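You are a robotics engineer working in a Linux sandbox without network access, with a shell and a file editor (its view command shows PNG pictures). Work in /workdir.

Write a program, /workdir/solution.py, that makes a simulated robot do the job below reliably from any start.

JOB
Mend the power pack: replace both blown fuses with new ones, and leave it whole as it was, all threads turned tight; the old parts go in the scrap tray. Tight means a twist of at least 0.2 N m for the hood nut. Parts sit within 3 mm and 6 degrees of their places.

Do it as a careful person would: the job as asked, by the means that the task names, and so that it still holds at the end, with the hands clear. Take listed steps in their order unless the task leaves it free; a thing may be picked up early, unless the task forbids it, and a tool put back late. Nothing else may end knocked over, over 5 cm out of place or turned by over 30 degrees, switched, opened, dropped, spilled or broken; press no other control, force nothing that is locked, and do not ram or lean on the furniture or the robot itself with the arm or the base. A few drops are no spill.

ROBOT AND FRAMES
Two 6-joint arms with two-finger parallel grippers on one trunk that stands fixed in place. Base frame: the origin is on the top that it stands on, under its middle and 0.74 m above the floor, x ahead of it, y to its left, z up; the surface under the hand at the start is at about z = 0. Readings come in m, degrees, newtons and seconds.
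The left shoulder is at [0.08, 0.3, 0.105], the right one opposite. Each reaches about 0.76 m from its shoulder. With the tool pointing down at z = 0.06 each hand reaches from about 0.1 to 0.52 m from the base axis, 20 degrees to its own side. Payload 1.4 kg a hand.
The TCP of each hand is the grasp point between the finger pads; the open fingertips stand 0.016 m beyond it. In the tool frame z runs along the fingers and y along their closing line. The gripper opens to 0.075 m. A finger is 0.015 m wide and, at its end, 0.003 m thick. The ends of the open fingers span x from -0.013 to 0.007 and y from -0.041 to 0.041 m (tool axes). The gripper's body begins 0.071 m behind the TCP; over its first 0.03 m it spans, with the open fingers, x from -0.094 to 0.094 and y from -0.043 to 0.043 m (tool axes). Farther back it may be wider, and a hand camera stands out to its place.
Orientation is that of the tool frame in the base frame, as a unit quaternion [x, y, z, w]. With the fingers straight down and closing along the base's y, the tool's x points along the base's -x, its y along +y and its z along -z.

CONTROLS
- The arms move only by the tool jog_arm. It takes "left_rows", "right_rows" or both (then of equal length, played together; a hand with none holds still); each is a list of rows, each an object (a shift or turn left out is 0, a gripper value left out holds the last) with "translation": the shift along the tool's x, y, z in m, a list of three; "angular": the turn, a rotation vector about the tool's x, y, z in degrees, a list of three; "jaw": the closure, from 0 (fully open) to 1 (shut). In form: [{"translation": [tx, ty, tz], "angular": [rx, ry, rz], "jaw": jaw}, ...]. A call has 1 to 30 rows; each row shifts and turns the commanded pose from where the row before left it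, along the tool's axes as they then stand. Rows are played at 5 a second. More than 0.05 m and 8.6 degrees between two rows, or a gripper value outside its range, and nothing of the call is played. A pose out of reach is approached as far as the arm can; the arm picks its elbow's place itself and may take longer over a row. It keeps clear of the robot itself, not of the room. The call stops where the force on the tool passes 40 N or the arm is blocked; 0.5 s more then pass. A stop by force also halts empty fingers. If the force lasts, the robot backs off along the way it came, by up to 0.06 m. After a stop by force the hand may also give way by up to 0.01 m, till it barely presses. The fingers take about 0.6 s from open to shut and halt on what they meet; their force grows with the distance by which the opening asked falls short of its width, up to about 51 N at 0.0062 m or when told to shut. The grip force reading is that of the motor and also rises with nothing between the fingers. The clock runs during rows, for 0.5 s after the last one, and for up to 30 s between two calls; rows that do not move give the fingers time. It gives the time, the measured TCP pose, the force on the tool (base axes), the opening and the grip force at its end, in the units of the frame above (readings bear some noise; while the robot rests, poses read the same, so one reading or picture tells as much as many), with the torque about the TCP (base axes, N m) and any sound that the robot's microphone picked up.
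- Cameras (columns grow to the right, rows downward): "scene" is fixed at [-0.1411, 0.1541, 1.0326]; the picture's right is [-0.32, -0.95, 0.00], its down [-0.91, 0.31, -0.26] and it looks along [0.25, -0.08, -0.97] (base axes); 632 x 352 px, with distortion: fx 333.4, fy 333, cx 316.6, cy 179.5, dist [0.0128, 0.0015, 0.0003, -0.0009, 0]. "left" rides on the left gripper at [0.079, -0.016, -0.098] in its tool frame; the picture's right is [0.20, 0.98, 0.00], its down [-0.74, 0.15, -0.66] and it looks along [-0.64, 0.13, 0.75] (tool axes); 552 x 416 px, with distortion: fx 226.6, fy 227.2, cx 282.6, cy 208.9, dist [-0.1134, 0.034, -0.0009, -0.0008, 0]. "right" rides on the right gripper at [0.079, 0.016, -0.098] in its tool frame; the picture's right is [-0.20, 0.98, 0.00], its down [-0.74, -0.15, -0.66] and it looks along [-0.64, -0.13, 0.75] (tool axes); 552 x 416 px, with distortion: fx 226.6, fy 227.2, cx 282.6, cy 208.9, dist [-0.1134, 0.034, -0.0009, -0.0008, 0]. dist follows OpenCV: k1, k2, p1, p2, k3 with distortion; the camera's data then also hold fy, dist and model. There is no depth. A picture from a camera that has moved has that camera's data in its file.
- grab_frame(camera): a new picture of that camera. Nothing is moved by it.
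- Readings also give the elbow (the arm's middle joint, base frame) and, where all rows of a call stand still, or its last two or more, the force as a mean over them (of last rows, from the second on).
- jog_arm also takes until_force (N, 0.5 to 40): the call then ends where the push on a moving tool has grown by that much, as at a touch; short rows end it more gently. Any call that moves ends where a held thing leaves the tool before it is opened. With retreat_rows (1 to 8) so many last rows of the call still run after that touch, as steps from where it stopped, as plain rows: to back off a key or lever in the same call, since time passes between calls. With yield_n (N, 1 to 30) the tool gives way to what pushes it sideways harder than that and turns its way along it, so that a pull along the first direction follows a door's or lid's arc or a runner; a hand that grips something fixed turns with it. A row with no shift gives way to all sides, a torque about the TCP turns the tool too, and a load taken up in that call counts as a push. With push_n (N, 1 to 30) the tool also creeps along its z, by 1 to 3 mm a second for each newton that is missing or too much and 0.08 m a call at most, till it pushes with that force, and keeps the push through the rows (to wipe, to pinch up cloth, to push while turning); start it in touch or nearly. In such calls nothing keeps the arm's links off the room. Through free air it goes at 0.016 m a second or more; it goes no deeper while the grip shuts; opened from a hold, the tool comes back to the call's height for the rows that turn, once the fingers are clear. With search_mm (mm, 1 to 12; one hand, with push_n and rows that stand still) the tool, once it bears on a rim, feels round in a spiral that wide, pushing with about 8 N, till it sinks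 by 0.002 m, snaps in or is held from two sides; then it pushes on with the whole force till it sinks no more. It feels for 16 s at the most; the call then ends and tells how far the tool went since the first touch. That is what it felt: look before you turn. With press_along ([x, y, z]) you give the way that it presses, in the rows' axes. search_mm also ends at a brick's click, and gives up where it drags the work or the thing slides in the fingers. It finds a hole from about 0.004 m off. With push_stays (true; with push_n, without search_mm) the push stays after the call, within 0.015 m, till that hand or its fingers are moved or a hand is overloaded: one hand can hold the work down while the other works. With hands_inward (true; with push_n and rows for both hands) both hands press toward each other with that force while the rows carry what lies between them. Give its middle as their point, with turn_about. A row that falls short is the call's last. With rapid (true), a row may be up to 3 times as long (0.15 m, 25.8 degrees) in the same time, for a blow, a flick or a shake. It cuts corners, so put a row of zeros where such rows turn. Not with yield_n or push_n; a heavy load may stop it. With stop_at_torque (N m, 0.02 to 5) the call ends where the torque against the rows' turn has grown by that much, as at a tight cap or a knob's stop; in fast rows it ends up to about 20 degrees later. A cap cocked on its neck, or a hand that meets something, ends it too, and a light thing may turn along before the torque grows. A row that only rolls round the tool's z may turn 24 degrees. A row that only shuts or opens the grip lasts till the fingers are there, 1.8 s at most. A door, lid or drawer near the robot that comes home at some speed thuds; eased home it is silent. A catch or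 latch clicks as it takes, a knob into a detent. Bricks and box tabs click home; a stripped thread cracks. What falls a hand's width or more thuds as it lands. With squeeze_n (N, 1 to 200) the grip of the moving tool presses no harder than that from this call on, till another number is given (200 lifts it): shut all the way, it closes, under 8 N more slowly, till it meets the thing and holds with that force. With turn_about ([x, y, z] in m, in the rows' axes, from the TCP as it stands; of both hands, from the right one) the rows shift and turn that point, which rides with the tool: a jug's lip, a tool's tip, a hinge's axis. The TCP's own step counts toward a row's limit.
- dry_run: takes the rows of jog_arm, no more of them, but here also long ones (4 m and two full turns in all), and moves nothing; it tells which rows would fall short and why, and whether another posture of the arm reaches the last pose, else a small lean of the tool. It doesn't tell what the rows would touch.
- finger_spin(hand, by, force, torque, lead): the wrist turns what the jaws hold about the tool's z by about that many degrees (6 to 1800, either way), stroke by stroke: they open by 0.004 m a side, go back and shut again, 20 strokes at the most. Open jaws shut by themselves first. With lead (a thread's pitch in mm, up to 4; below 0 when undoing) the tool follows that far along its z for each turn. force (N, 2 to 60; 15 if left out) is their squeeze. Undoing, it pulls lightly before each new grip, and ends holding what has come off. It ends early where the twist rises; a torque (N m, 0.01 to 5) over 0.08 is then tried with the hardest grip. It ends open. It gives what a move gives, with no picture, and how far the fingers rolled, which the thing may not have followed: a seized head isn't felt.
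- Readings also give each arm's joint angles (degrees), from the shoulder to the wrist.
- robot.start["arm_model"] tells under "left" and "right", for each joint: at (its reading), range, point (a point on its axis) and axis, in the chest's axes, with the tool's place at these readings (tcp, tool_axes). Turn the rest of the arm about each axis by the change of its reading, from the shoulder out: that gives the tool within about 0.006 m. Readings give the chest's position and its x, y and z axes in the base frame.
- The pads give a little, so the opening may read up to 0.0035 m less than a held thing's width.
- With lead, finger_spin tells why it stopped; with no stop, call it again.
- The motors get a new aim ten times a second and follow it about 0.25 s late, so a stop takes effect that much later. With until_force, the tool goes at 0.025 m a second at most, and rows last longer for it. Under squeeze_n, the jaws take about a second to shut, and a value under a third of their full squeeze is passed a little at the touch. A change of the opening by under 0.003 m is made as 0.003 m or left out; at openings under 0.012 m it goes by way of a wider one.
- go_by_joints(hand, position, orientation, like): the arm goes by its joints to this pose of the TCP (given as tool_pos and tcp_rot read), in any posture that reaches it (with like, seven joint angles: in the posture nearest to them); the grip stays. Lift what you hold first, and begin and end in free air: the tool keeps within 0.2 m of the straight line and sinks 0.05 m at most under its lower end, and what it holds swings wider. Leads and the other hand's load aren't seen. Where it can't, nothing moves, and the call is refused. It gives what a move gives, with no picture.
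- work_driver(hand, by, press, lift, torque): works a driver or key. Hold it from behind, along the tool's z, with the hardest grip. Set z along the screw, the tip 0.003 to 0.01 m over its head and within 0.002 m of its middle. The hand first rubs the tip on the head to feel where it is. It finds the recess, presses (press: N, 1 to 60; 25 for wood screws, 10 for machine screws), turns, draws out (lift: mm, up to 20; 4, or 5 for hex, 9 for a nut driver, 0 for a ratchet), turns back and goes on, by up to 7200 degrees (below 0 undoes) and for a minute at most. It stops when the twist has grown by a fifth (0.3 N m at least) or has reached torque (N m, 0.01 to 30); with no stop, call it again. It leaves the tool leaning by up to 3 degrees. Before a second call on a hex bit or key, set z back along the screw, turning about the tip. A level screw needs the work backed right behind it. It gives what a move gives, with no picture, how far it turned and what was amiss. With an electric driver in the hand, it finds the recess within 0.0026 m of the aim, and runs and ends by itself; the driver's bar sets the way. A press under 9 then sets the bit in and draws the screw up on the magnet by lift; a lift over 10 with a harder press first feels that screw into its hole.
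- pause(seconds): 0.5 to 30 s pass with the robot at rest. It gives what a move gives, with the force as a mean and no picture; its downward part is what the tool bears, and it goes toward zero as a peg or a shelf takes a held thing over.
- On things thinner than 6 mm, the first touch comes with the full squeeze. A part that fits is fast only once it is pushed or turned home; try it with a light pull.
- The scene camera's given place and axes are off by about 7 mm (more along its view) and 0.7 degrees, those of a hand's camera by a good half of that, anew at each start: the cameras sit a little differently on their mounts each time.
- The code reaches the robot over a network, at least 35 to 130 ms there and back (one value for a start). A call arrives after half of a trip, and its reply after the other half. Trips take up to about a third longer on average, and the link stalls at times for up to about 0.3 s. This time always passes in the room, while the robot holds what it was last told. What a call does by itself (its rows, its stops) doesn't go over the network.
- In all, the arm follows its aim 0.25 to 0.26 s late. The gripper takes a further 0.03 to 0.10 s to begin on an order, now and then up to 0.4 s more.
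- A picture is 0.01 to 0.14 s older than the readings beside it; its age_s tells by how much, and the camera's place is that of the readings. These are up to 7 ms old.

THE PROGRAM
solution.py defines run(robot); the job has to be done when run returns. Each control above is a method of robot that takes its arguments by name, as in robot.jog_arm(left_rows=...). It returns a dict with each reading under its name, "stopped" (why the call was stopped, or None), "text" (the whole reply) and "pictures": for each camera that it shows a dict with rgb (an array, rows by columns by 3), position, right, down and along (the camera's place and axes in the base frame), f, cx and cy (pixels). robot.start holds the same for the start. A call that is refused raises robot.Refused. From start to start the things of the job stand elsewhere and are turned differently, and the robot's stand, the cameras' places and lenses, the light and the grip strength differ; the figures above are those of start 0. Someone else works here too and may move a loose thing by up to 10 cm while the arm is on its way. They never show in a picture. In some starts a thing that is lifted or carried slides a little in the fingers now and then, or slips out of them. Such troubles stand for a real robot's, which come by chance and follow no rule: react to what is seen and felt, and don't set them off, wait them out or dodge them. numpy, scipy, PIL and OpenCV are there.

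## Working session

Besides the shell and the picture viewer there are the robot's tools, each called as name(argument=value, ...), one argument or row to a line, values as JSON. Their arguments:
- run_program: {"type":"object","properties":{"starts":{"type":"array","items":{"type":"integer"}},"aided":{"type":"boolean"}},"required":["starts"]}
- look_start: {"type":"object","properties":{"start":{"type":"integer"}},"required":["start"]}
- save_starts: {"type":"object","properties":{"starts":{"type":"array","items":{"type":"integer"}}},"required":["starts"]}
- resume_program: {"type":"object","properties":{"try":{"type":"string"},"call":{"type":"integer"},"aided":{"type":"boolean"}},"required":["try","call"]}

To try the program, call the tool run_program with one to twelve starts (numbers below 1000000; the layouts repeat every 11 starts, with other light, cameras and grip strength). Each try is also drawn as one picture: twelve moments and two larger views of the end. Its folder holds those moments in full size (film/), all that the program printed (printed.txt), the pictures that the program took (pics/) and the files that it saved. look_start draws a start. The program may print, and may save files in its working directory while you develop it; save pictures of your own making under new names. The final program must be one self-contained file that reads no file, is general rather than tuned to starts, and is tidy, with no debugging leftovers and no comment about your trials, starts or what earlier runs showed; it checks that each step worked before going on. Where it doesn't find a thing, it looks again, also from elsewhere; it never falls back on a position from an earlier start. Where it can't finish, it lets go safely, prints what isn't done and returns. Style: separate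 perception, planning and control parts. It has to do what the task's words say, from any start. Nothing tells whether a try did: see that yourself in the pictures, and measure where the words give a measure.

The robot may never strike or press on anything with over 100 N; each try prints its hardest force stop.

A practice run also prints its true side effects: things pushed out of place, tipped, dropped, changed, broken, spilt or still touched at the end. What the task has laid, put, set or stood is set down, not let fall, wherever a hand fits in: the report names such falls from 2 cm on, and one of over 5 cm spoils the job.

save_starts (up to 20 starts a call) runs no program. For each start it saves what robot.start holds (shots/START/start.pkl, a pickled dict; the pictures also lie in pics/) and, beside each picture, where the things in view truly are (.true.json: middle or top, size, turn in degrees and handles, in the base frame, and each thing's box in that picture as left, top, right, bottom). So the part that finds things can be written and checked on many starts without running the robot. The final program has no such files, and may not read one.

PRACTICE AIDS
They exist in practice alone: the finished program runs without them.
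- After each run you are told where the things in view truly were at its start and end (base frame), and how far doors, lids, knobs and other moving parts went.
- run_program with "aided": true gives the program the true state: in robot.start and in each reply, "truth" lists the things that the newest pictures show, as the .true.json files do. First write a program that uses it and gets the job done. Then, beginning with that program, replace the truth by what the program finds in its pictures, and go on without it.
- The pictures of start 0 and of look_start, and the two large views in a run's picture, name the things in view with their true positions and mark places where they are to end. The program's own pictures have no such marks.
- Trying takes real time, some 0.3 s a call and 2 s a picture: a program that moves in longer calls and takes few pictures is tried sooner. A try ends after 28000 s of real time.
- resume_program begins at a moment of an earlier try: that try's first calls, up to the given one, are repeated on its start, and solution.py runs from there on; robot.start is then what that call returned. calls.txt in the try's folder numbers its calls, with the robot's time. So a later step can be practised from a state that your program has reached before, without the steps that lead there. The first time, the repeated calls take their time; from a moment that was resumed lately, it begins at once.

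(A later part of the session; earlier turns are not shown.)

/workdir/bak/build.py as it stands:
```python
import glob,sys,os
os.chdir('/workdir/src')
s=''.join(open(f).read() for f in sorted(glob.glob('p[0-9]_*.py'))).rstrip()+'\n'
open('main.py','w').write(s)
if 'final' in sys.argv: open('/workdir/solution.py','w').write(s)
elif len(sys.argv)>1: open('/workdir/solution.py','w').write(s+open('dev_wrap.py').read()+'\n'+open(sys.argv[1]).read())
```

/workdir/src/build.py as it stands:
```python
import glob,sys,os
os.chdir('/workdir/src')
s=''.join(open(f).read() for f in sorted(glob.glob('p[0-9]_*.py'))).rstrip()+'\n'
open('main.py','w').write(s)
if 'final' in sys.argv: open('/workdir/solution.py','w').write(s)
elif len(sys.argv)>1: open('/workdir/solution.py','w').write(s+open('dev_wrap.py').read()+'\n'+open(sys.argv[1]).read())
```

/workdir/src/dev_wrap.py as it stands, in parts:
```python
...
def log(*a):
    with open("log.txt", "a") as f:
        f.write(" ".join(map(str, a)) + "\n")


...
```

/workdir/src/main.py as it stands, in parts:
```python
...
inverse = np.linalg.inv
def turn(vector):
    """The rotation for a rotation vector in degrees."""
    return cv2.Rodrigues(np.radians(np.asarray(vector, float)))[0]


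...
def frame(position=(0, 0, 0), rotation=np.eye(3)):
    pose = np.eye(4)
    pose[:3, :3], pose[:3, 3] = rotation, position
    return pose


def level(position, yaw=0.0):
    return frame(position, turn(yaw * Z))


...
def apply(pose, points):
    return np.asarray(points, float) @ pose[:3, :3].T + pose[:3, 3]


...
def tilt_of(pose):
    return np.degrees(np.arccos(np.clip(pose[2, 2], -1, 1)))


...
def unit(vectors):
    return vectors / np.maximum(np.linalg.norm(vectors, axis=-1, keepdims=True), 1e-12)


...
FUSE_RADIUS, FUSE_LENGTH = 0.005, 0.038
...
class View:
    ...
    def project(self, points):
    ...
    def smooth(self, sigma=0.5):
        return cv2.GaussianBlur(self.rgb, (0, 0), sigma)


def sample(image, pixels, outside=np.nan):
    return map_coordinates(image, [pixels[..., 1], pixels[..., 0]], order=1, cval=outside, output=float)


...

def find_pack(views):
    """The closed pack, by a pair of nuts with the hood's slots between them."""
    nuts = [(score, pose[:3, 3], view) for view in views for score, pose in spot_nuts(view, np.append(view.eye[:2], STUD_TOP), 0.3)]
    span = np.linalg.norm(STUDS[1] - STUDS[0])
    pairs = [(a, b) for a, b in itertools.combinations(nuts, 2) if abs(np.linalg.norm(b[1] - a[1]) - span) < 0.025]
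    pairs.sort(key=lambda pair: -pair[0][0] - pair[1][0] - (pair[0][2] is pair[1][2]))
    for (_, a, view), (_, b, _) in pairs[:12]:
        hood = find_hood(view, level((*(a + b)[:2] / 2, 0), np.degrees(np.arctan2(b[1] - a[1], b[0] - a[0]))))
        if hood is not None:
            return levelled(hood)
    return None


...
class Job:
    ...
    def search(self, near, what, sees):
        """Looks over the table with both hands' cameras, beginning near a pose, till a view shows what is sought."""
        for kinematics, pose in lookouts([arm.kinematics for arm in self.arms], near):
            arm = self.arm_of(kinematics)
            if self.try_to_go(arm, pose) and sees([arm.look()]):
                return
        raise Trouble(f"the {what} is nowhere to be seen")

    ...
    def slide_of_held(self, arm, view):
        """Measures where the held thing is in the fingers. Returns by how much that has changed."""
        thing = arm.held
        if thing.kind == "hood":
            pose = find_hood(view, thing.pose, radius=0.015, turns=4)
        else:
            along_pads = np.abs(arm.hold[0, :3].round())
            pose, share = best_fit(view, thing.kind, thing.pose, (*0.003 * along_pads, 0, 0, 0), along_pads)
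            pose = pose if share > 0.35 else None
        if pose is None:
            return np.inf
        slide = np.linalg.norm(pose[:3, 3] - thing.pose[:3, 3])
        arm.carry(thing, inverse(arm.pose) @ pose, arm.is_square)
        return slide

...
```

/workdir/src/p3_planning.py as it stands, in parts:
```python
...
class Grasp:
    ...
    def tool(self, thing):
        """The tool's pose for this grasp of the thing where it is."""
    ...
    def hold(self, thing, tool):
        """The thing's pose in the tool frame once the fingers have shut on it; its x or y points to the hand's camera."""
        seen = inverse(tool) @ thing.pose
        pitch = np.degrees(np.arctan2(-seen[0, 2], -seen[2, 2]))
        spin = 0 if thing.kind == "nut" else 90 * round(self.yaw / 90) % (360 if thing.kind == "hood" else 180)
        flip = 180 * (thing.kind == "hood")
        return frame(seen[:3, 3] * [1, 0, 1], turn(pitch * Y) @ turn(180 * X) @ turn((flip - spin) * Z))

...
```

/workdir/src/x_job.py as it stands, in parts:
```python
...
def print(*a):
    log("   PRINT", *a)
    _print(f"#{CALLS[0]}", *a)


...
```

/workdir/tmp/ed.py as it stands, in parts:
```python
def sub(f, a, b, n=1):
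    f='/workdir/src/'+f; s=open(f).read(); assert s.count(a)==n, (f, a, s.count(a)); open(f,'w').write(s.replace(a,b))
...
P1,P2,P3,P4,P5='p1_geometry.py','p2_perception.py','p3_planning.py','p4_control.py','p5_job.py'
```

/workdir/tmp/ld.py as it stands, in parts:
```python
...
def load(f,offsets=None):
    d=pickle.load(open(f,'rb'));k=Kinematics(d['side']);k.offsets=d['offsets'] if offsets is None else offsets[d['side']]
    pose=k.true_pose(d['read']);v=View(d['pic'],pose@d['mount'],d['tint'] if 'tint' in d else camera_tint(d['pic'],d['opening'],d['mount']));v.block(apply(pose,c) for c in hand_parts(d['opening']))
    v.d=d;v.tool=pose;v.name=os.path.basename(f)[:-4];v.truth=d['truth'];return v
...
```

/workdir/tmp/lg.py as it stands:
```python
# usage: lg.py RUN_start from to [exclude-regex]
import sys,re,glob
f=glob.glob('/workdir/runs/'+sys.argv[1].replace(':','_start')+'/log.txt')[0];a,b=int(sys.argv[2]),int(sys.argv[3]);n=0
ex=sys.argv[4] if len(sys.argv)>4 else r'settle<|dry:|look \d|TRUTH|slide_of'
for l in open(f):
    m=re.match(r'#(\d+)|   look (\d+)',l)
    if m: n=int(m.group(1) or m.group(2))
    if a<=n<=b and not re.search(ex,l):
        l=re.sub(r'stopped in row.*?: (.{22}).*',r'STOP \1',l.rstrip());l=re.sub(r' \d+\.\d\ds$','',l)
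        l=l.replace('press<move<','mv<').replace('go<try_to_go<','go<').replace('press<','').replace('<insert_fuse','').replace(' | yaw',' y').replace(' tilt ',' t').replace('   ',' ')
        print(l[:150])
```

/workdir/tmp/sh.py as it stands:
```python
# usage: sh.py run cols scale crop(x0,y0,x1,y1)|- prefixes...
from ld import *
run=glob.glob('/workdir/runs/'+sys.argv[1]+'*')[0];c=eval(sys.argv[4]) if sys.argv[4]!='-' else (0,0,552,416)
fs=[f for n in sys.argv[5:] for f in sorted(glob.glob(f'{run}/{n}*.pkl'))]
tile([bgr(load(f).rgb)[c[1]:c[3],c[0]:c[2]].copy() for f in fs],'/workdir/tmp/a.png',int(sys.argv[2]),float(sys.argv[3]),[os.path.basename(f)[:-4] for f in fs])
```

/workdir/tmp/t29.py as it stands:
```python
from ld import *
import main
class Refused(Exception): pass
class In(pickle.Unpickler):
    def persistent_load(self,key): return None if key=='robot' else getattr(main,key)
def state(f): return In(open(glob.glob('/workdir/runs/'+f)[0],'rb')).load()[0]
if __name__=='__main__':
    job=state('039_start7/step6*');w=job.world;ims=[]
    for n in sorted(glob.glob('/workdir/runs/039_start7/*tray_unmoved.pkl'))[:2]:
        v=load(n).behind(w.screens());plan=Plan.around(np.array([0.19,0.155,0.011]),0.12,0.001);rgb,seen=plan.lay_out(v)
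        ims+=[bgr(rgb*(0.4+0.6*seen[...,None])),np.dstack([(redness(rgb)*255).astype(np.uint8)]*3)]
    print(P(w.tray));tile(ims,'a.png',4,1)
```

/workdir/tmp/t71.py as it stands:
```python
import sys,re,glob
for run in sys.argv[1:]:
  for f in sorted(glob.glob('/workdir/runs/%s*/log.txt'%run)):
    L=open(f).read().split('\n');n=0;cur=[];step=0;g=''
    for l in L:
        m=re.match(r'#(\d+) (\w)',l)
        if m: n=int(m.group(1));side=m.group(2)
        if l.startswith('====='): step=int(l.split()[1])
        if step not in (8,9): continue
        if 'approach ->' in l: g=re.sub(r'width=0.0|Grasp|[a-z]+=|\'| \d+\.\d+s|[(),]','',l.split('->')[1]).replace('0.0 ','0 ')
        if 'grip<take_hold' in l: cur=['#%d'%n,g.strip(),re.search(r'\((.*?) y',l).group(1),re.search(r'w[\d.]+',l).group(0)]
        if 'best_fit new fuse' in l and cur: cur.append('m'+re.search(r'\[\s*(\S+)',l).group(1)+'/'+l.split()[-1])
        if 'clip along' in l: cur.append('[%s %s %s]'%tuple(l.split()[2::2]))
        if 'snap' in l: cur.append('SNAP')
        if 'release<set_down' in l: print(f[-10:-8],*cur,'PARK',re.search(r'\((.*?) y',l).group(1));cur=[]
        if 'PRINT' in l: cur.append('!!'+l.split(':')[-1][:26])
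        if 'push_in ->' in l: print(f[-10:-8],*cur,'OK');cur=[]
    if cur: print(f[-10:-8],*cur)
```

```bash
cd /workdir/src && cat x_fuse.py dev_wrap.py; cd ../tmp; python3 t71.py 046 2>&1 | grep -a '\[' | sed 's/.*w8\.[0-9]//' | cut -c1-330
```

```text
exec(open('/workdir/src/x_job.py').read().replace("RESUME = None","RESUME = '%s'" % glob.glob('/workdir/runs/040_start8/step8_*.p')[0]))


def true_fuse(tag):
    T = TRUTH[0]
    ch = [t for t in T if 'chassis' in t['name'] and 'centre' in t][0]
    C = aligned(level((*ch['centre'][:2], 0), ch['yaw']), level((0, 0, 0), -90))
    tf = max((t for t in T if t['name'] == 'new fuse' and 'centre' in t), key=lambda t: t['centre'][2])
    tr = apply(inverse(C), tf['centre'])
    seat = min(HOLDERS, key=lambda h: abs(h[0] - tr[0]))
    _print(tag, ((tr - seat) * 1e3).round(1), tf['tilt'], tf['yaw'] - ch['yaw'])


def push_in(self):
    arm = self.arm
    def shot(tag):
        arm.look(); true_fuse(tag + " rise %.1f %s" % (self.rise() * 1e3, P(arm.pose)))
    arm.press(self.tool(-0.003, 0.005, 9), step=0.003); shot("dip")
    up = self.rise()
    arm.press(self.tool(-0.003, up, 9))
    arm.press(self.tool(0.003, up - 0.001, 9), step=0.003); shot("slide 3")
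    arm.press(self.tool(0.009, up - 0.001, 9), step=0.003); shot("slide 9")
    arm.press(self.tool(0.009, up + 0.002, 9), step=0.003); shot("up 2")
    arm.press(self.tool(0.009, up + 0.004, 9), step=0.003); shot("up 4")
    arm.press(self.tool(0.009, up + 0.006, 9), step=0.003); shot("up 6")
    raise RuntimeError("end")


ClipWork.push_in = push_in


# ---------------------------------------------------------------- development wrapper
import glob, os, pickle, time, traceback
np.set_printoptions(precision=4, suppress=True, linewidth=200)
CALLS = [0]
TRUTH = [None]
STEP_START = [0]


def log(*a):
    with open("log.txt", "a") as f:
        f.write(" ".join(map(str, a)) + "\n")


def P(pose):
    if pose is None:
        return "None"
    return "(%.1f %.1f %.1f | yaw %.1f tilt %.1f)" % (*(pose[:3, 3] * 1e3), yaw_of(pose), min(tilt_of(pose), 180 - tilt_of(pose)))


class Proxy:
    def __init__(self, robot):
        self._r = robot
        self.start, self.Refused = robot.start, robot.Refused
        TRUTH[0] = robot.start.get("truth")

    def __getattr__(self, name):
        def call(**kw):
            r = getattr(self._r, name)(**kw)
            CALLS[0] += 1
            STEP_START[0] += name == "dry_run"
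            if CALLS[0] > STEP_START[0] + 260:
                raise RuntimeError("too many calls in this step")
            self.last = r
            if r.get("truth") is not None:
                TRUTH[0] = r["truth"]
            if name == "dry_run" and "fall short" in r["text"]:
                log("   dry:", r["text"][:110])
            return r
        return call


_play, _look = Arm.play, Arm.look


def play(self, aims, opening=None, **options):
    import sys
    names, f = [], sys._getframe(1)
    while f is not None and len(names) < 4:
        if not f.f_code.co_name.startswith(("<", "_wrapped")):
            names.append(f.f_code.co_name)
        f = f.f_back
    try:
        return _play(self, aims, opening, **options)
    finally:
        r, s = self.robot.last, self.side
        f1 = lambda v: " ".join("%.1f" % x for x in v)
        p = self.pose
        log(f"#{CALLS[0]} {s[0]} {'<'.join(names[:3])} {len(aims)} ({f1(p[:3, 3] * 1e3)} y{wrapped(yaw_of(p) - 180):.0f} t{180 - tilt_of(p):.1f}) lag", f1((aims[-1][:3, 3] - self.read[:3, 3]) * 1e3),
            "/ %.1f" % turn_between(self.read, aims[-1])[2], "Fz", r[s + "_force"][2], "Tz", r[s + "_ft_torque"][2], "w%.1f g%.0f" % (self.opening * 1e3, r[s + "_grasp_force"]),
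            r["stopped"] or "", r.get("heard", ""))


def look(self):
    import sys
    view = _look(self)
    r = self.robot.last
    tag = sys._getframe(1).f_code.co_name
    view.truth, view.name = r.get("truth"), f"{CALLS[0]:03d}_{self.side[0]}_{tag}"
    pickle.dump({"pic": r["pictures"][self.side], "truth": r.get("truth"), "side": self.side, "read": self.read, "mount": self.mount,
                 "offsets": self.kinematics.offsets.copy(), "opening": self.opening, "tint": self.tint, "pose": self.pose,
                 "held": None if self.held is None else self.held.kind, "hold": self.hold}, open(view.name + ".pkl", "wb"))
    log("   look", view.name)
    return view


Arm.play, Arm.look = play, look


def traced(owner, name, show=lambda out: out):
    inner = owner[name] if isinstance(owner, dict) else getattr(owner, name)

    def _wrapped(*a, **k):
        t = time.process_time()
        out = inner(*a, **k)
        log(f"   {name} ->", show(out), "%.2fs" % (time.process_time() - t))
        return out
    if isinstance(owner, dict):
        owner[name] = _wrapped
    else:
        setattr(owner, name, _wrapped)


for _n in ("find_hood", "find_board", "calibrate_joints"):
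    traced(globals(), _n, P)


def dump_state(state, name):
    class Out(pickle.Pickler):
        def persistent_id(self, o):
            if isinstance(o, Proxy):
                return "robot"
            if isinstance(o, type) and globals().get(o.__name__) is o and o.__module__ == Proxy.__module__:
                return o.__name__
    with open(name, "wb") as f:
        Out(f).dump(state)


def load_state(name, robot):
    class In(pickle.Unpickler):
        def persistent_load(self, key):
            return robot if key == "robot" else globals()[key]
    return In(open(name, "rb")).load()
 m-0.6/0.44 m0.3/0.50 m0.1/0.42 [-2.6 -0.4 5.3] [-2.6 0.1 5.6] [-1.7 -1.1 5.5] !!   PRINT step 8     return
 m4.4/0.35 m-0.6/0.58 m0./0.51 [-2.0 -0.1 5.7] [-2.1 -0.5 5.8] [-1.0 0.7 6.1] [1.0 0.2 5.6] [0.9 0.1 5.7] [1.3 1.0 5.9] [1.5 0.6 5.8] [1.6 0.7 6.0] [1.8 0.9 6.2] [1.9 0.2 3.8] SNAP [0.8 -0.7 -1.1] [1.0 -0.6 0.0] OK
 m-0.3/0.60 m0.4/0.48 m0.2/0.56 [-1.1 -0.0 5.0] [-1.2 -0.5 4.8] [-0.3 0.3 5.1] [0.7 -0.1 6.6] [0.8 0.1 6.9] [1.4 0.4 7.1] [1.5 -0.1 6.2] [0.4 -0.6 4.8] [0.3 -0.6 5.6] [2.1 -0.7 3.8] [0.4 -0.8 5.6] !! the fuse doesn't go into  PARK 216.0 -437.9 14.9
 m0.3/0.65 m0.3/0.49 m0.3/0.53 [-0.8 0.2 5.4] [-0.8 0.3 5.6] [0.4 0.6 5.3] [0.7 -0.4 5.6] [0.8 0.1 5.8] [1.2 0.4 6.2] [2.4 -0.2 8.0] [3.3 -0.5 8.3] [7.6 0.0 7.7] [8.8 0.0 6.1] [8.3 -0.7 5.1] [8.1 -0.7 5.6] [8.1 -0.8 4.7] [7.7 -0.7 5.6] !! the fuse doesn't go into  PARK 217.3 -439.7 14.9
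 m0.3/0.65 m0.2/0.42 m0.4/0.53 [-1.2 -0.5 5.2] [-1.2 -0.8 5.3] [-0.3 0.1 5.9] [0.1 -1.0 5.0] [0.2 -0.6 5.2] [0.7 0.5 5.6] [2.9 -0.2 8.5] [2.8 -0.3 8.6] [4.4 0.2 8.6] [4.3 -0.8 6.6] [3.9 -0.7 5.4] [3.5 -1.4 6.1] [5.1 -1.7 4.2] [3.3 -1.4 6.0] !! the fuse doesn't go into  PARK 216.0 -439.1 14.8
 m0.6/0.60 m0.4/0.42 m0.1/0.53 [-1.3 0.3 5.2] [-1.3 0.1 5.4] [0.1 1.6 5.4] [0.2 -0.1 5.3] [0.2 0.0 5.5] [1.1 1.3 5.6] [2.4 1.1 7.7] [2.8 0.3 7.9] [5.8 0.4 7.7] [6.2 0.1 5.9] [5.5 -0.5 4.8] [5.4 -0.5 5.5] [6.0 -1.6 3.7] [5.5 -1.2 5.3] !! the fuse doesn't go into  !!   PRINT FAILED 9 fit the 
 m-0.3/0.57 m0.7/0.35 m1.1/0.38 [-2.4 -0.1 5.5] [-2.5 0.3 5.6] [0.2 0.7 6.3] [0.0 -0.0 5.9] [0.5 0.6 6.1] [2.3 0.5 6.3] [2.0 0.0 4.0] SNAP [1.5 -0.0 -1.7] [1.7 -0.2 -0.8] OK
 m0.2/0.68 m0.4/0.43 m0.3/0.34 [-1.7 -0.3 6.0] [-1.6 -0.7 6.2] [0.7 -0.5 6.8] [0.1 -0.5 5.8] [0.2 0.7 6.2] [0.7 -0.4 6.3] [1.5 0.1 6.0] [1.5 0.0 6.3] [1.8 -0.4 6.2] [2.2 0.8 4.4] SNAP [1.3 0.4 -1.3] [1.5 0.5 -0.4] OK
 m-0.8/0.67 m0.3/0.44 m0.6/0.39 [-1.5 -0.7 6.5] [-1.4 -0.6 6.7] [-1.0 -1.3 6.6] [0.0 -0.9 6.4] [0.1 -1.0 6.7] [0.5 -1.3 7.0] [1.6 -1.2 6.7] [1.5 -0.7 7.0] [1.8 -0.2 7.2] [2.8 -0.1 5.6] SNAP [1.7 0.2 -0.4] [2.1 -0.7 0.5] OK
 m0./0.56 m0.3/0.36 m0.5/0.36 [-1.9 0.9 6.3] [-1.9 0.8 6.5] [-1.5 0.6 6.9] [1.0 0.5 5.9] [1.0 0.7 5.9] [1.7 1.1 6.2] [1.9 -0.1 4.0] SNAP [1.3 -0.3 -0.8] [1.6 0.3 -0.1] OK
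 m0.4/0.76 m0.2/0.66 m0.3/0.59 [-1.1 0.3 5.9] [-1.1 0.7 6.2] [-0.5 -0.8 6.6] [0.6 -0.2 5.9] [0.7 -0.5 6.0] [1.2 -1.0 6.5] [1.9 0.1 4.3] SNAP [0.9 0.5 -1.0] [1.2 1.3 -0.1] OK
 m-1.3/0.57 m0.4/0.51 m0.3/0.38 [-1.8 0.4 6.1] [-1.8 0.2 6.2] [-1.2 0.1 6.3] [0.4 0.2 5.9] [0.4 0.3 6.1] [1.0 0.0 6.2] [1.6 0.2 6.7] [1.6 0.7 6.8] [1.9 0.6 6.9] [2.1 0.9 4.9] SNAP [1.0 1.4 -0.8] [1.1 1.0 -0.0] OK
 m-0.6/0.66 m0.3/0.55 m0.1/0.56 [-1.4 -0.2 5.9] [-1.3 0.9 5.8] [0.9 -0.1 6.6] [0.5 1.8 5.0] [0.6 -0.2 5.5] [1.0 -0.1 5.9] [3.6 1.5 7.9] [3.8 0.6 8.4] [7.6 0.5 7.8] [9.5 -0.3 6.1] [8.7 -0.2 5.0] [7.1 -0.1 5.6] [7.3 -0.0 4.7] [5.7 0.1 5.8] !! the fuse doesn't go into  PARK -40.1 201.1 20.3
 m-1.3/0.54 m0.3/0.42 m0.1/0.46 [-1.0 -0.7 5.6] [-1.0 -0.6 5.8] [0.2 -0.8 6.0] [0.4 0.1 5.7] [0.4 -0.4 5.8] [1.4 -1.4 6.2] [1.5 0.0 5.3] SNAP [0.5 -0.1 -1.1] [0.6 0.3 -0.3] OK
 m0.7/0.55 m0.6/0.48 m5.1/0.35 [-1.6 0.1 5.9] [-1.6 -0.1 6.0] [-1.0 0.8 6.3] [1.9 0.4 6.4] [1.9 0.3 6.5] [2.2 0.9 6.4] [2.6 -0.4 4.4] SNAP [1.5 -0.5 -0.9] [1.5 -0.4 -0.0] OK
 m-1.9/0.34 m-1.4/0.56 m0.2/0.41 [-2.2 -0.2 6.1] [-2.2 -0.2 6.2] [-1.7 -0.3 6.6] [-0.8 -0.4 5.8] [-0.8 -0.4 5.9] [-0.3 -0.4 6.1] [1.8 -0.6 7.7] [2.3 -0.5 8.1] [2.5 -1.2 7.7] [2.8 -1.8 7.0] [1.8 -0.8 5.9] [1.6 -0.5 6.6] [1.8 -0.4 5.5] [1.3 -0.2 6.5] !! the fuse doesn't go into  PARK 316.6 218.8 13.4
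 m-1.5/0.32 m-1./0.49 m0.1/0.46 [-1.6 0.0 5.7] [-1.6 0.0 5.9] [-1.2 0.0 6.1] [0.5 0.1 5.6] [0.5 0.3 5.8] [1.0 0.2 5.9] [1.9 0.7 6.2] [1.8 0.7 6.3] [2.2 0.1 6.5] [2.6 1.3 5.5] SNAP [1.1 1.8 -0.6] [1.5 1.0 0.6] OK
 m0.5/0.65 m0.3/0.53 m0.3/0.41 [-2.0 0.3 5.6] [-1.9 0.7 5.9] [0.5 0.3 6.8] [0.7 -0.3 5.5] [0.7 -0.0 5.6] [1.6 0.3 6.3] [2.1 -0.8 3.3] SNAP [1.1 -0.6 -2.0] [1.5 -0.7 -1.2] OK
 m-0.1/0.56 m7.8/0.34 m1.2/0.43 [-2.4 -0.7 5.6] [-2.4 -0.5 5.7] [-0.7 -0.2 6.4] [-1.4 -0.4 5.3] [-1.4 -0.2 5.5] [-0.9 -0.0 5.8] [2.1 0.8 7.8] [2.1 0.0 8.1] [2.9 0.9 8.0] [2.6 -0.0 6.9] [1.9 -0.1 5.7] [1.7 0.0 6.4] [4.1 -0.3 3.0] [1.7 0.9 6.7] !! the fuse doesn't go into  PARK 235.7 -201.4 15.0
 m0.2/0.53 m0.6/0.30 m1./0.44 [-1.6 0.3 5.1] [-1.6 0.4 5.3] [-0.8 0.3 6.1] [0.6 0.3 6.1] [0.6 0.3 6.3] [1.3 0.1 6.4] [1.5 -0.5 6.6] [0.8 -0.6 4.3] [1.0 -0.6 5.6] [3.1 -0.4 0.4] [1.1 0.2 3.3] !! the fuse doesn't go into  PARK 238.7 -202.2 18.6
 m-0./0.48 m0.7/0.42 m0.3/0.40 [-1.5 0.8 5.6] [-1.5 0.8 5.7] [-1.0 0.5 6.4] [-0.3 1.0 6.2] [-0.3 0.9 6.5] [0.0 0.7 6.7] [2.1 0.3 6.3] [2.1 0.6 6.5] [2.4 -0.0 6.8] [2.7 0.7 4.6] SNAP [2.2 0.7 0.0] [1.9 0.3 0.8] OK
 m-1.9/0.28 m-1.4/0.53 m0.3/0.45 [-2.1 1.1 6.1] [-2.0 0.8 6.5] [-0.2 0.2 6.5] [-0.2 -0.4 6.4] [-0.3 1.2 6.4] [1.1 0.2 6.6] [1.8 1.5 6.1] [0.7 0.6 4.9] [0.5 0.5 5.8] [0.7 0.8 3.8] [0.3 1.5 5.5] !! the fuse doesn't go into  PARK 340.1 237.5 13.8
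 m0.5/0.24 m1.1/0.44 m0.2/0.53 [-0.4 -1.2 6.3] [-0.6 0.1 6.5] [0.1 -1.0 6.7] [0.8 -0.7 6.8] [0.8 -0.7 7.0] [1.0 -1.0 6.9] [2.1 0.1 5.7] SNAP [1.7 0.2 0.2] [1.6 0.1 1.0] OK
 m0.2/0.29 m1.2/0.37 m-0.3/0.45 [0.0 -0.1 5.8] [0.1 0.3 6.1] [0.6 -0.3 6.5] [1.9 0.2 6.7] [1.7 0.3 6.9] [2.4 -0.3 7.1] [2.8 0.6 4.9] SNAP [1.4 0.4 -0.0] [1.4 0.2 0.7] OK
 m-1.3/0.59 m0./0.42 m0.6/0.41 [-2.5 0.2 5.8] [-1.6 0.2 6.1] [1.2 -1.1 5.8] [0.2 -0.7 4.5] [0.0 0.2 5.0] [0.4 -0.9 5.0] [3.4 -0.3 7.2] [3.6 -0.8 7.6] [5.6 -0.2 7.8] [7.6 0.8 6.5] [7.4 0.8 5.4] [7.2 1.3 6.2] [7.1 1.3 4.8] [5.2 1.4 6.3] !! the fuse doesn't go into  PARK 317.4 258.5 14.9
 m0.7/0.23 m1.2/0.50 m0.2/0.54 [-2.7 0.4 6.0] [-2.6 0.2 6.3] [-1.8 0.0 6.6] [-0.3 1.2 7.1] [-0.1 0.7 7.4] [1.8 0.2 7.3] [2.7 1.7 5.9] SNAP [1.4 0.2 -0.5] [1.2 1.0 0.6] OK
 m0.2/0.68 m0.9/0.51 m0.1/0.47 [-1.8 0.3 6.5] [-1.7 0.0 6.6] [0.5 0.2 6.8] [0.1 0.9 6.7] [0.3 0.5 7.8] [1.2 0.1 6.5] [2.7 1.2 4.9] SNAP [1.2 1.3 -1.0] [1.7 1.0 -0.3] OK
```

```bash
cd /workdir/src && cp p*.py ../bak/ && cat ../tmp/ed.py && PYTHONPATH=/workdir/tmp python3 - <<'E'
from ed import *
sub(P2,'''def find_pack(views):''','''def find_held_fuse(view, guess):
    """The pose of a new fuse that may have slid along itself, by the rims of its caps; None if they don't show."""
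    eye = apply(inverse(guess), view.eye)
    near = np.sign(eye[0]) * X
    arc = np.array([turn(angle * X) @ unit(eye * [0, 1, 1]) * FUSE_RADIUS for angle in range(-45, 46, 10)])
    rims = np.array([arc - 0.0104 * near, arc + 0.0104 * near, arc + 0.0197 * near, 0.019 * near - arc])
    slides = np.arange(-0.008, 0.0081, 0.0001)
    before, after = (view.project(apply(guess, rims + (slides[:, None, None, None] + by) * X)) for by in (-0.0004, 0.0004))
    channels = np.log(view.smooth() + 10).transpose(2, 0, 1)
    steps = np.linalg.norm([sample(channel, before, 0) - sample(channel, after, 0) for channel in channels], axis=0)
    scores = np.sqrt(np.minimum(steps, 0.35).mean(2)).mean(1) ** 2
    best = (scores - 4 * np.abs(slides)).argmax()
    return guess @ frame(slides[best] * X) if scores[best] > 0.14 else None


def find_pack(views):''')
sub(P5,'''        else:
            along_pads = np.abs(arm.hold[0, :3].round())
''','''        elif thing.kind == "new fuse" and abs(arm.hold[0, 0]) > 0.5:
            pose = find_held_fuse(view, thing.pose)
        else:
            along_pads = np.abs(arm.hold[0, :3].round())
''')
E
python3 build.py; cd ../tmp; cat > t75.py <<'E'
from t29 import *
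fs=pickle.load(open('held.p','rb'))
for f in fs:
    v=load(f);h=v.d['hold'].copy()
    if 'take_hold' in f: base=h;print();print(f[23:25],v.name[:5],'pitch %.0f x %.1f'%(tilt_of(h@frame(rotation=turn(180*X))),h[0,3]*1e3),end=': ')
    p=v.tool@base;q=find_held_fuse(v,p)
    print('None' if q is None else '%5.1f'%((inverse(p)@q)[0,3]*1e3),end=' ')
E
python3 t75.py
```

```text
def sub(f, a, b, n=1):
    f='/workdir/src/'+f; s=open(f).read(); assert s.count(a)==n, (f, a, s.count(a)); open(f,'w').write(s.replace(a,b))
def between(f, a, b, new):
    f='/workdir/src/'+f; s=open(f).read(); assert s.count(a)==1, (f,a,s.count(a)); i=s.index(a); j=s.index(b,i); open(f,'w').write(s[:i]+new+s[j:])
P1,P2,P3,P4,P5='p1_geometry.py','p2_perception.py','p3_planning.py','p4_control.py','p5_job.py'

33 437_l pitch 10 x 15.5:  -0.9 
33 469_l pitch 0 x -2.3:  -1.9 
33 495_l pitch 0 x -2.7:  -2.2 
33 529_l pitch 0 x -1.5:  -3.2  -3.2 
33 574_l pitch 0 x -2.3:  -0.5  -0.1  -0.5 
34 284_r pitch 0 x -1.2:  -1.5  -0.8  -0.8 
34 356_r pitch 0 x -3.6:  -0.0  -0.1  -0.1 
34 406_r pitch 0 x -2.9:   0.2   0.5   0.2 
34 456_r pitch 0 x -4.2:   0.5   0.5   0.5 
34 486_r pitch 0 x -3.0:   0.3   0.5   0.4 
34 538_r pitch 0 x -4.2:   0.6   0.8   0.8 
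35 271_r pitch 0 x -2.4:  -0.0  -0.0  -0.0 
35 314_l pitch 0 x -2.2:  -0.0  -0.0  -0.0 
36 263_l pitch 20 x -3.5:   0.5 
36 296_l pitch 0 x -1.1:  -0.4  -0.7  -0.8 
36 346_r pitch 0 x -0.7:   0.2   0.4 
36 376_r pitch 0 x -1.4:  -0.6  -0.6  -0.6 
36 409_r pitch 0 x -1.3:  -0.0   0.5   0.7 
37 265_l pitch 0 x -0.1:   0.4   0.3   0.3 
38 284_l pitch 0 x -0.1:  -0.4  -0.3  -0.4 
38 324_l pitch 0 x -1.6:  -1.3  -1.1  -1.1 
38 369_l pitch 0 x -1.1:  -0.7  -0.7  -0.8 
38 434_l pitch 0 x -2.0:  -1.4  -1.3  -1.3 
39 269_r pitch 0 x -1.2:   0.3   0.4   0.6 
39 304_r pitch 0 x -1.8:   0.7   1.0   1.1 
39 382_l pitch 20 x 0.7:   0.4 
39 414_l pitch 20 x -0.1:   0.5 
39 441_l pitch 20 x 0.5:  -0.2 
39 470_l pitch 20 x 0.5:   0.1 
39 503_l pitch 20 x 1.4:   0.8 
39 530_l pitch 21 x 2.0:   0.7 
39 563_l pitch 20 x 0.0: None 
39 594_l pitch 20 x 1.5:  -0.0 
40 264_l pitch 10 x -1.3:   0.1 
40 302_l pitch 0 x -1.7:   0.6   0.5   0.6 
40 336_l pitch 0 x -1.5:   0.2  -0.0  -0.0 
40 375_l pitch 0 x -2.2:  -1.6  -1.9  -1.8 
40 432_l pitch 0 x -1.7:   0.4   0.3   0.3 
40 472_l pitch 0 x -1.5:  -1.3  -1.4  -1.3 
40 547_r pitch 0 x -1.7:   0.5   0.6   0.6 
41 305_r pitch 0 x -3.6:  -0.0   0.1   0.2 
41 364_r pitch 1 x -3.0:   0.5   0.5   0.6 
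41 413_r pitch 0 x -2.9:   0.4   0.8   0.5 
41 472_l pitch 20 x 0.3: None 
41 502_l pitch 20 x -0.9: None 
41 528_l pitch 20 x 0.5: None 
41 561_l pitch 20 x 0.6: None 
41 589_l pitch 20 x 0.8: None 
41 620_l pitch 20 x 1.7: None 
41 651_l pitch 20 x 0.5: None 
41 681_l pitch 20 x 1.7: None 
41 708_l pitch 20 x 0.4: None 
42 262_l pitch 0 x -2.0:  -0.2  -0.0  -0.0 
42 301_l pitch 0 x -2.2:  -1.6  -1.6  -1.6 
42 374_l pitch 0 x -1.8:   0.7   0.9   0.9 
42 417_l pitch 10 x -3.7:  -1.1 
42 447_l pitch 0 x -1.5:   0.7   0.6   0.4 
43 285_l pitch 0 x -1.8:  -1.8  -1.2  -1.2 
43 343_l pitch 0 x -3.5:   1.0   1.4   0.7 
43 385_l pitch 0 x -1.9:   0.2   0.8   0.1 
```

```bash
cd /workdir/tmp; cat > t76.py <<'E'
from t29 import *
import re
for run in ('33','40','42','38','43'):
    d='/workdir/runs/046_start'+run
    L=open(d+'/log.txt').read().split('\n');name=None;step=0
    for l in L:
        if l.startswith('====='): step=int(l.split()[1])
        if step not in (8,9): continue
        if l.startswith('   look'): name=l.split()[1]
        if 'sees new fuse True' in l and 'close_in' in name:
            x,y,z,yaw=map(float,re.search(r'\((\S+) (\S+) (\S+) \| yaw (\S+)',l).groups())
            p=level(np.array([x,y,z])/1e3,yaw);v=load(d+'/'+name+'.pkl');q=find_held_fuse(v,p)
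            e=apply(inverse(p),v.eye)
            print(name[:5],'None' if q is None else '%5.1f'%((inverse(p)@q)[0,3]*1e3*np.sign(e[0])),'(%.1f %.1f)'%(x,y),end=' | ')
        if 'best_fit new fuse' in l and 'take_hold' in name: print(run,'held',re.search(r'\[\s*(\S+)',l).group(1))
E
python3 t76.py
```

```text
270_l   0.2 (123.4 -190.9) | 273_l   0.7 (124.1 -191.0) | 280_l   0.4 (123.2 -191.1) | 316_l   0.0 (116.6 -195.9) | 347_l   0.3 (115.9 -195.6) | 350_l   0.4 (113.7 -195.6) | 354_l   0.6 (113.8 -196.2) | 396_l   0.2 (116.1 -196.0) | 408_l   0.5 (114.2 -194.9) | 415_l  -0.3 (115.2 -196.0) | 422_l  -0.6 (114.7 -196.1) | 33 held -1.5
449_l  -1.6 (319.9 243.4) | 452_l  -1.8 (319.7 244.3) | 456_l None (321.4 243.3) | 461_l  -0.0 (320.4 241.9) | 463_l  -1.7 (319.2 243.0) | 33 held -2.1
482_l  -0.0 (321.0 243.9) | 484_l  -1.8 (319.6 245.6) | 489_l  -2.0 (319.5 245.0) | 33 held -2.3
508_l  -0.1 (319.3 240.5) | 511_l  -1.5 (318.8 243.2) | 515_l None (319.9 242.1) | 518_l  -1.8 (318.6 243.4) | 522_l  -1.6 (318.0 242.9) | 33 held -3.1
548_l None (322.5 242.6) | 552_l  -1.8 (321.6 243.8) | 562_l None (324.5 238.1) | 565_l   0.2 (322.3 240.9) | 568_l   0.2 (322.2 242.4) | 33 held -0.6
248_l  -0.3 (83.2 107.5) | 251_l  -0.1 (83.7 107.3) | 253_l   1.1 (83.1 107.9) | 40 held -6.5
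276_l  -0.0 (319.8 220.5) | 279_l   3.8 (323.0 219.5) | 282_l  -1.6 (317.8 219.6) | 286_l   0.3 (320.1 219.5) | 290_l   0.2 (319.5 219.4) | 294_l   0.4 (319.6 219.3) | 40 held 0.5
323_l   0.4 (324.4 220.2) | 326_l   0.3 (323.9 218.9) | 329_l   0.5 (323.5 218.8) | 40 held 0.
359_l   0.4 (326.5 217.9) | 362_l   0.4 (326.2 218.9) | 365_l  -1.9 (324.0 218.5) | 40 held -1.9
419_l   0.1 (320.6 220.0) | 422_l   0.1 (320.3 219.4) | 425_l   0.5 (319.8 217.8) | 40 held 0.1
456_l   0.4 (328.5 219.2) | 462_l   0.3 (328.1 219.5) | 465_l  -1.6 (326.1 219.0) | 40 held -1.5
506_r  -0.2 (247.3 -36.2) | 511_r   0.1 (248.0 -37.4) | 514_r   0.2 (247.5 -37.1) | 40 held 0.
529_r   0.3 (261.4 -177.8) | 533_r   0.4 (260.7 -176.0) | 540_r   0.3 (260.6 -176.9) | 40 held 0.5
243_l   0.0 (-27.2 155.3) | 245_l  -0.1 (-27.8 156.1) | 247_l   0.1 (-27.4 155.7) | 42 held -0.3
287_l   0.5 (347.9 239.7) | 290_l   0.7 (347.1 239.4) | 293_l None (344.7 239.8) | 42 held -1.9
338_l  -1.4 (341.5 238.2) | 345_l   4.2 (347.1 238.4) | 355_l   0.6 (343.2 237.1) | 361_l   0.4 (342.6 237.6) | 366_l None (342.4 238.0) | 42 held 0.5
403_l   0.1 (-52.0 112.9) | 406_l  -0.3 (-50.9 113.4) | 408_l  -0.2 (-51.2 113.9) | 42 held -1.6
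431_l   0.3 (340.9 237.5) | 434_l   0.4 (340.2 237.3) | 438_l None (339.6 238.0) | 42 held 0.2
270_l   0.2 (-14.5 192.9) | 274_l   0.3 (-14.7 192.7) | 276_l   0.5 (-14.6 192.3) | 38 held -0.5
307_l  -0.0 (-37.5 192.1) | 310_l  -0.0 (-38.0 192.8) | 313_l   0.3 (-38.0 193.0) | 38 held -1.3
361_l  -0.1 (108.9 91.2) | 364_l   0.2 (108.1 91.6) | 366_l  -0.2 (107.3 91.4) | 38 held -0.6
416_l  -0.0 (-37.2 197.7) | 419_l  -0.0 (-37.1 197.9) | 423_l   0.1 (-37.3 198.3) | 38 held -1.3
256_l None (-32.5 74.6) | 265_l None (-33.6 74.9) | 269_l None (-33.1 75.0) | 272_l  -0.1 (-33.3 74.9) | 43 held -1.3
330_l None (318.1 259.2) | 336_l   0.3 (318.6 260.0) | 340_l None (318.4 259.1) | 43 held 0.7
373_l   0.2 (93.4 79.9) | 380_l   0.2 (93.1 80.2) | 382_l None (92.4 79.9) | 43 held 0.2
```

```bash
cd /workdir/tmp; grep -a -n "=====\|PRINT" ../runs/046_start37/log.txt | cut -c1-150; python3 lg.py 046:37 280 420 | head -70; grep -a TRUTH ../runs/046_start37/log.txt | cut -c1-420 | sed -n '2p;8,10p'
```

```text
1:===== 0 draw the hands back call 0
10:===== 1 find the pack call 6
55:===== 2 find the tray and the new fuses call 58
68:===== 3 take the first nut off call 58
135:===== 4 take the second nut off call 120
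200:===== 5 take the hood off call 181
231:===== 6 put the first blown fuse in the tray call 202
259:===== 7 put the second blown fuse in the tray call 224
284:===== 8 fit the first new fuse call 242
362:===== 9 fit the second new fuse call 293
374:   PRINT Trying to fit the second new fuse: no hand gets at the new fuse.
592:   PRINT Trying to fit the second new fuse: no hand gets at the new fuse.
628:   PRINT Trying to fit the second new fuse: no hand gets at the new fuse.
667:   PRINT Trying to fit the second new fuse: no hand gets at the new fuse.
705:   PRINT Trying to fit the second new fuse: no hand gets at the new fuse.
708:   PRINT FAILED 9 fit the second new fuse
#280 l move 3 (107.9 -31.2 85.2 y-92 t9.4) lag -0.4 -0.2 0.7 / 0.1 Fz -0.6 Tz -0.02 w8.8 g59
#285 l find_end_stop 5 (107.9 -30.3 77.8 y-92 t9.4) lag -0.2 0.2 -2.9 / -0.1 Fz 2.2 Tz -0.02 w8.8 g59
 clip along 0.6 lateral -0.2 rise 5.9
#286 l find_end_stop 1 (108.2 -30.2 77.9 y-92 t9.4) lag -0.5 0.1 -0.1 / -0.1 Fz -1.1 Tz 0.01 w8.8 g59
 clip along 0.7 lateral -0.5 rise 6.0
#287 l find_end_stop 3 (108.6 -29.4 78.4 y-92 t10.7) lag -0.8 7.5 -1.7 / -0.1 Fz 1.7 Tz 0.0 w8.8 g59
 clip along 1.2 lateral -1.0 rise 6.5
#288 l push_in 4 (107.5 -30.4 76.2 y-92 t1.8) lag 0.2 5.8 -3.5 / -0.0 Fz 0.2 Tz 0.04 w8.8 g59
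 clip along 1.9 lateral 0.1 rise 4.3
#289 l push_in 6 (107.1 -31.3 70.9 y-92 t2.1) lag 0.7 2.5 -21.0 / 0.1 Fz 11.7 Tz 0.0 w8.8 g59  snap
 clip along 0.9 lateral 0.5 rise -1.0
#290 l push_in 3 (106.4 -31.2 71.8 y-92 t0.5) lag 1.2 -1.3 -1.9 / 0.1 Fz -1.9 Tz -0.01 w8.8 g59
 clip along 1.2 lateral 1.3 rise -0.1
 push_in -> None
#291 l release<fit_fuse 1 (106.5 -32.5 70.6 y-92 t0.2) lag 1.1 -0.0 -0.7 / 0.2 Fz -0.4 Tz 0.02 w19.8 g0
#292 l move 3 (105.5 -32.4 93.1 y-92 t0.4) lag 0.9 -0.1 2.5 / 0.0 Fz -0.2 Tz -0.03 w19.8 g0
 find_board -> (134.2 -61.3 0.7 y -92.1 t0.2)
 time None
===== 9 fit the second new fuse call 293
#295 l go<approach 12 (37.8 -112.4 69.1 y-158 t0.3) lag -0.0 0.6 -3.5 / -0.0 Fz 1.5 Tz 0.0 w23.8 g0
 approach -> ('left', Grasp(width=0.01, gap=0.007, yaw=0, lean=0, roll=0, offset=0))
 sees new fuse True table (17.5 -103.5 5.0 y -160.0 t0.0)
#297 l move 5 (36.6 -111.7 104.3 y-158 t3.5) lag 1.0 -0.5 4.8 / 0.1 Fz -0.8 Tz -0.03 w23.8 g0
#299 l go<withdraw<try_to_go 28 (254.1 352.8 159.4 y15 t4.0) lag -1.0 -1.0 0.6 / 0.3 Fz 1.3 Tz -0.04 w23.8 g0
#301 r go<approach 30 (23.4 -113.2 64.7 y-160 t10.1) lag -0.4 0.6 0.1 / 0.0 Fz 2.0 Tz -0.03 w24.0 g0
 approach -> ('right', Grasp(width=0.01, gap=0.007, yaw=0, lean=0, roll=-10, offset=0))
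 sees new fuse True table (-27.2 -43.4 5.0 y 178.8 t0.0)
#303 r move 5 (26.1 -121.2 101.1 y-160 t9.7) lag -0.5 1.2 3.0 / -0.4 Fz -2.3 Tz 0.04 w24.0 g0
 PRINT Trying to fit the second new fuse: no hand gets at the new fuse.
#304 l stop_pressing<get_clear<attempt 1 (254.0 353.8 158.8 y15 t4.2) lag 0.1 -1.0 0.6 / 0.0 Fz 1.2 Tz 0.02 w23.8 g0
#305 r stop_pressing<get_clear<attempt 1 (26.7 -120.9 102.1 y-159 t9.9) lag -0.6 -0.3 -1.0 / -0.2 Fz 0.7 Tz -0.01 w24.0 g0
#306 r move 8 (26.3 -121.8 159.0 y-159 t9.9) lag 0.3 0.9 1.0 / 0.0 Fz -1.5 Tz 0.0 w24.0 g0
 detour room 20 14 0.6s
 detour room 20 15 0.1s
 detour room 20 24 0.5s
 detour room 20 14 0.2s
 detour room 20 35 0.4s
 detour room 10 16 0.8s
 detour room 10 21 0.2s
 detour room 10 15 0.5s
 detour room 10 15 0.5s
 detour room 10 22 0.7s
 detour room 4 13 0.2s
 detour room 4 23 1.7s
 detour room 4 26 0.3s
 detour room 4 29 1.0s
 detour room 4 20 1.0s
#323 r go<search 16 (27.1 -114.7 160.3 y101 t0.2) lag -0.1 1.9 -0.2 / -0.5 Fz -0.8 Tz 0.05 w24.0 g0
 sees new fuse False None (-27.2 -43.4 5.0 y 178.8 t0.0)
#326 r go<withdraw<try_to_go 16 (253.4 -351.6 160.6 y-15 t0.1) lag -0.2 -0.2 -0.6 / -0.0 Fz 0.7 Tz -0.06 w24.0 g0
#329 l go<search 17 (89.1 12.7 160.6 y-84 t4.5) lag 1.2 -1.1 -0.6 / -0.0 Fz -1.7 Tz 0.01 w23.8 g0
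 sees new fuse False None (-27.2 -43.4 5.0 y 178.8 t0.0)
#332 l go<search 7 (25.9 113.5 160.9 y-100 t4.2) lag 1.1 -0.6 -0.8 / 0.2 Fz 0.5 Tz 0.0 w23.8 g0
 sees new fuse False None (-27.2 -43.4 5.0 y 178.8 t0.0)
#336 l go<withdraw<try_to_go 15 (252.1 351.0 161.2 y15 t3.9) lag 1.0 0.8 -1.2 / -0.2 Fz -0.5 Tz -0.02 w23.8 g0
 detour room 20 36 1.5s
#340 r go<search 36 (-66.7 -160.4 159.1 y132 t0.3) lag -0.5 1.6 1.0 / -0.3 Fz -1.1 Tz 0.04 w24.0 g0
 sees new fuse False None (-27.2 -43.4 5.0 y 178.8 t0.0)
 detour room 20 25 0.3s
#343 r go<search 25 (130.9 -125.9 160.7 y68 t0.2) lag 0.3 2.1 -0.6 / 0.1 Fz -1.8 Tz 0.0 w24.0 g0
 sees new fuse False None (-27.2 -43.4 5.0 y 178.8 t0.0)
#346 r go<search 7 (27.3 -112.2 160.7 y25 t3.9) lag -0.3 -0.7 -0.6 / 0.1 Fz 1.7 Tz 0.05 w24.0 g0
 sees new fuse False None (-27.2 -43.4 5.0 y 178.8 t0.0)
 detour room 20 21 0.1s
 detour room 20 22 0.1s
 detour room 20 24 0.2s
 detour room 20 22 0.1s
 detour room 20 21 0.1s
 detour room 10 21 0.1s
 detour room 10 27 0.1s
   TRUTH hood[135, -60, 82]-90.0/0 newfuse[218, 65, 5]-172.0/0 newfuse[39, -117, 5]-156.0/0 hoodnut[135, 12, 97]-90.0/0 hoodnut[135, -132, 97]-90.0/0 chassis[135, -60, 51]-90.0/0 fuserest[65, 145, 11]-90.0/0 scraptray[190, 155, 11]-90.0/0
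   TRUTH hood[267, -370, 36]-178.0/0 orangerelay[169, -90, 67]-90.0/0 newfuse[218, 65, 5]-172.0/0 newfuse[39, -117, 5]-156.0/0 hoodnut[256, 321, 7]8.0/0 hoodnut[204, -215, 7]-88.0/0 blownfuse[192, 181, 9]0.0/0 blownfuse[192, 134, 9]1.0/0 scraptray[190, 155, 11]-90.0/0 fuserest[65, 145, 11]-90.0/0 chassis[135, -60, 51]-90.0/0
   TRUTH hood[267, -370, 36]-178.0/0 orangerelay[169, -90, 67]-90.0/0 newfuse[107, -31, 61]90.0/27 newfuse[39, -117, 5]-156.0/0 hoodnut[256, 321, 7]8.0/0 hoodnut[204, -215, 7]-88.0/0 blownfuse[192, 181, 9]0.0/0 blownfuse[192, 134, 9]1.0/0 chassis[135, -60, 51]-90.0/0 fuserest[65, 145, 11]-90.0/0 scraptray[190, 155, 11]-90.0/0
   TRUTH hood[267, -370, 36]-178.0/0 orangerelay[169, -90, 67]-90.0/0 newfuse[107, -31, 61]90.0/27 newfuse[-21, -51, 5]-178.0/180 hoodnut[256, 321, 7]8.0/0 hoodnut[204, -215, 7]-88.0/0 blownfuse[192, 181, 9]0.0/0 blownfuse[192, 134, 9]1.0/0 chassis[135, -60, 51]-90.0/0 fuserest[65, 145, 11]-90.0/0 scraptray[190, 155, 11]-90.0/0 safetygoggles[300, 660, 157]-75.0/1 nailbrush[460, 620, 137]-10.0/0
```

```bash
cd /workdir/tmp; ls ../runs/046_start37/ | grep -a '^29\|^30\|^32' ; python3 sh.py 046_start37 2 1.0 - 293 296 302 324 && echo ok
```

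```text
293_l_look_at_pack.pkl
296_l_close_in.pkl
302_r_close_in.pkl
324_r_search.pkl
ok
```

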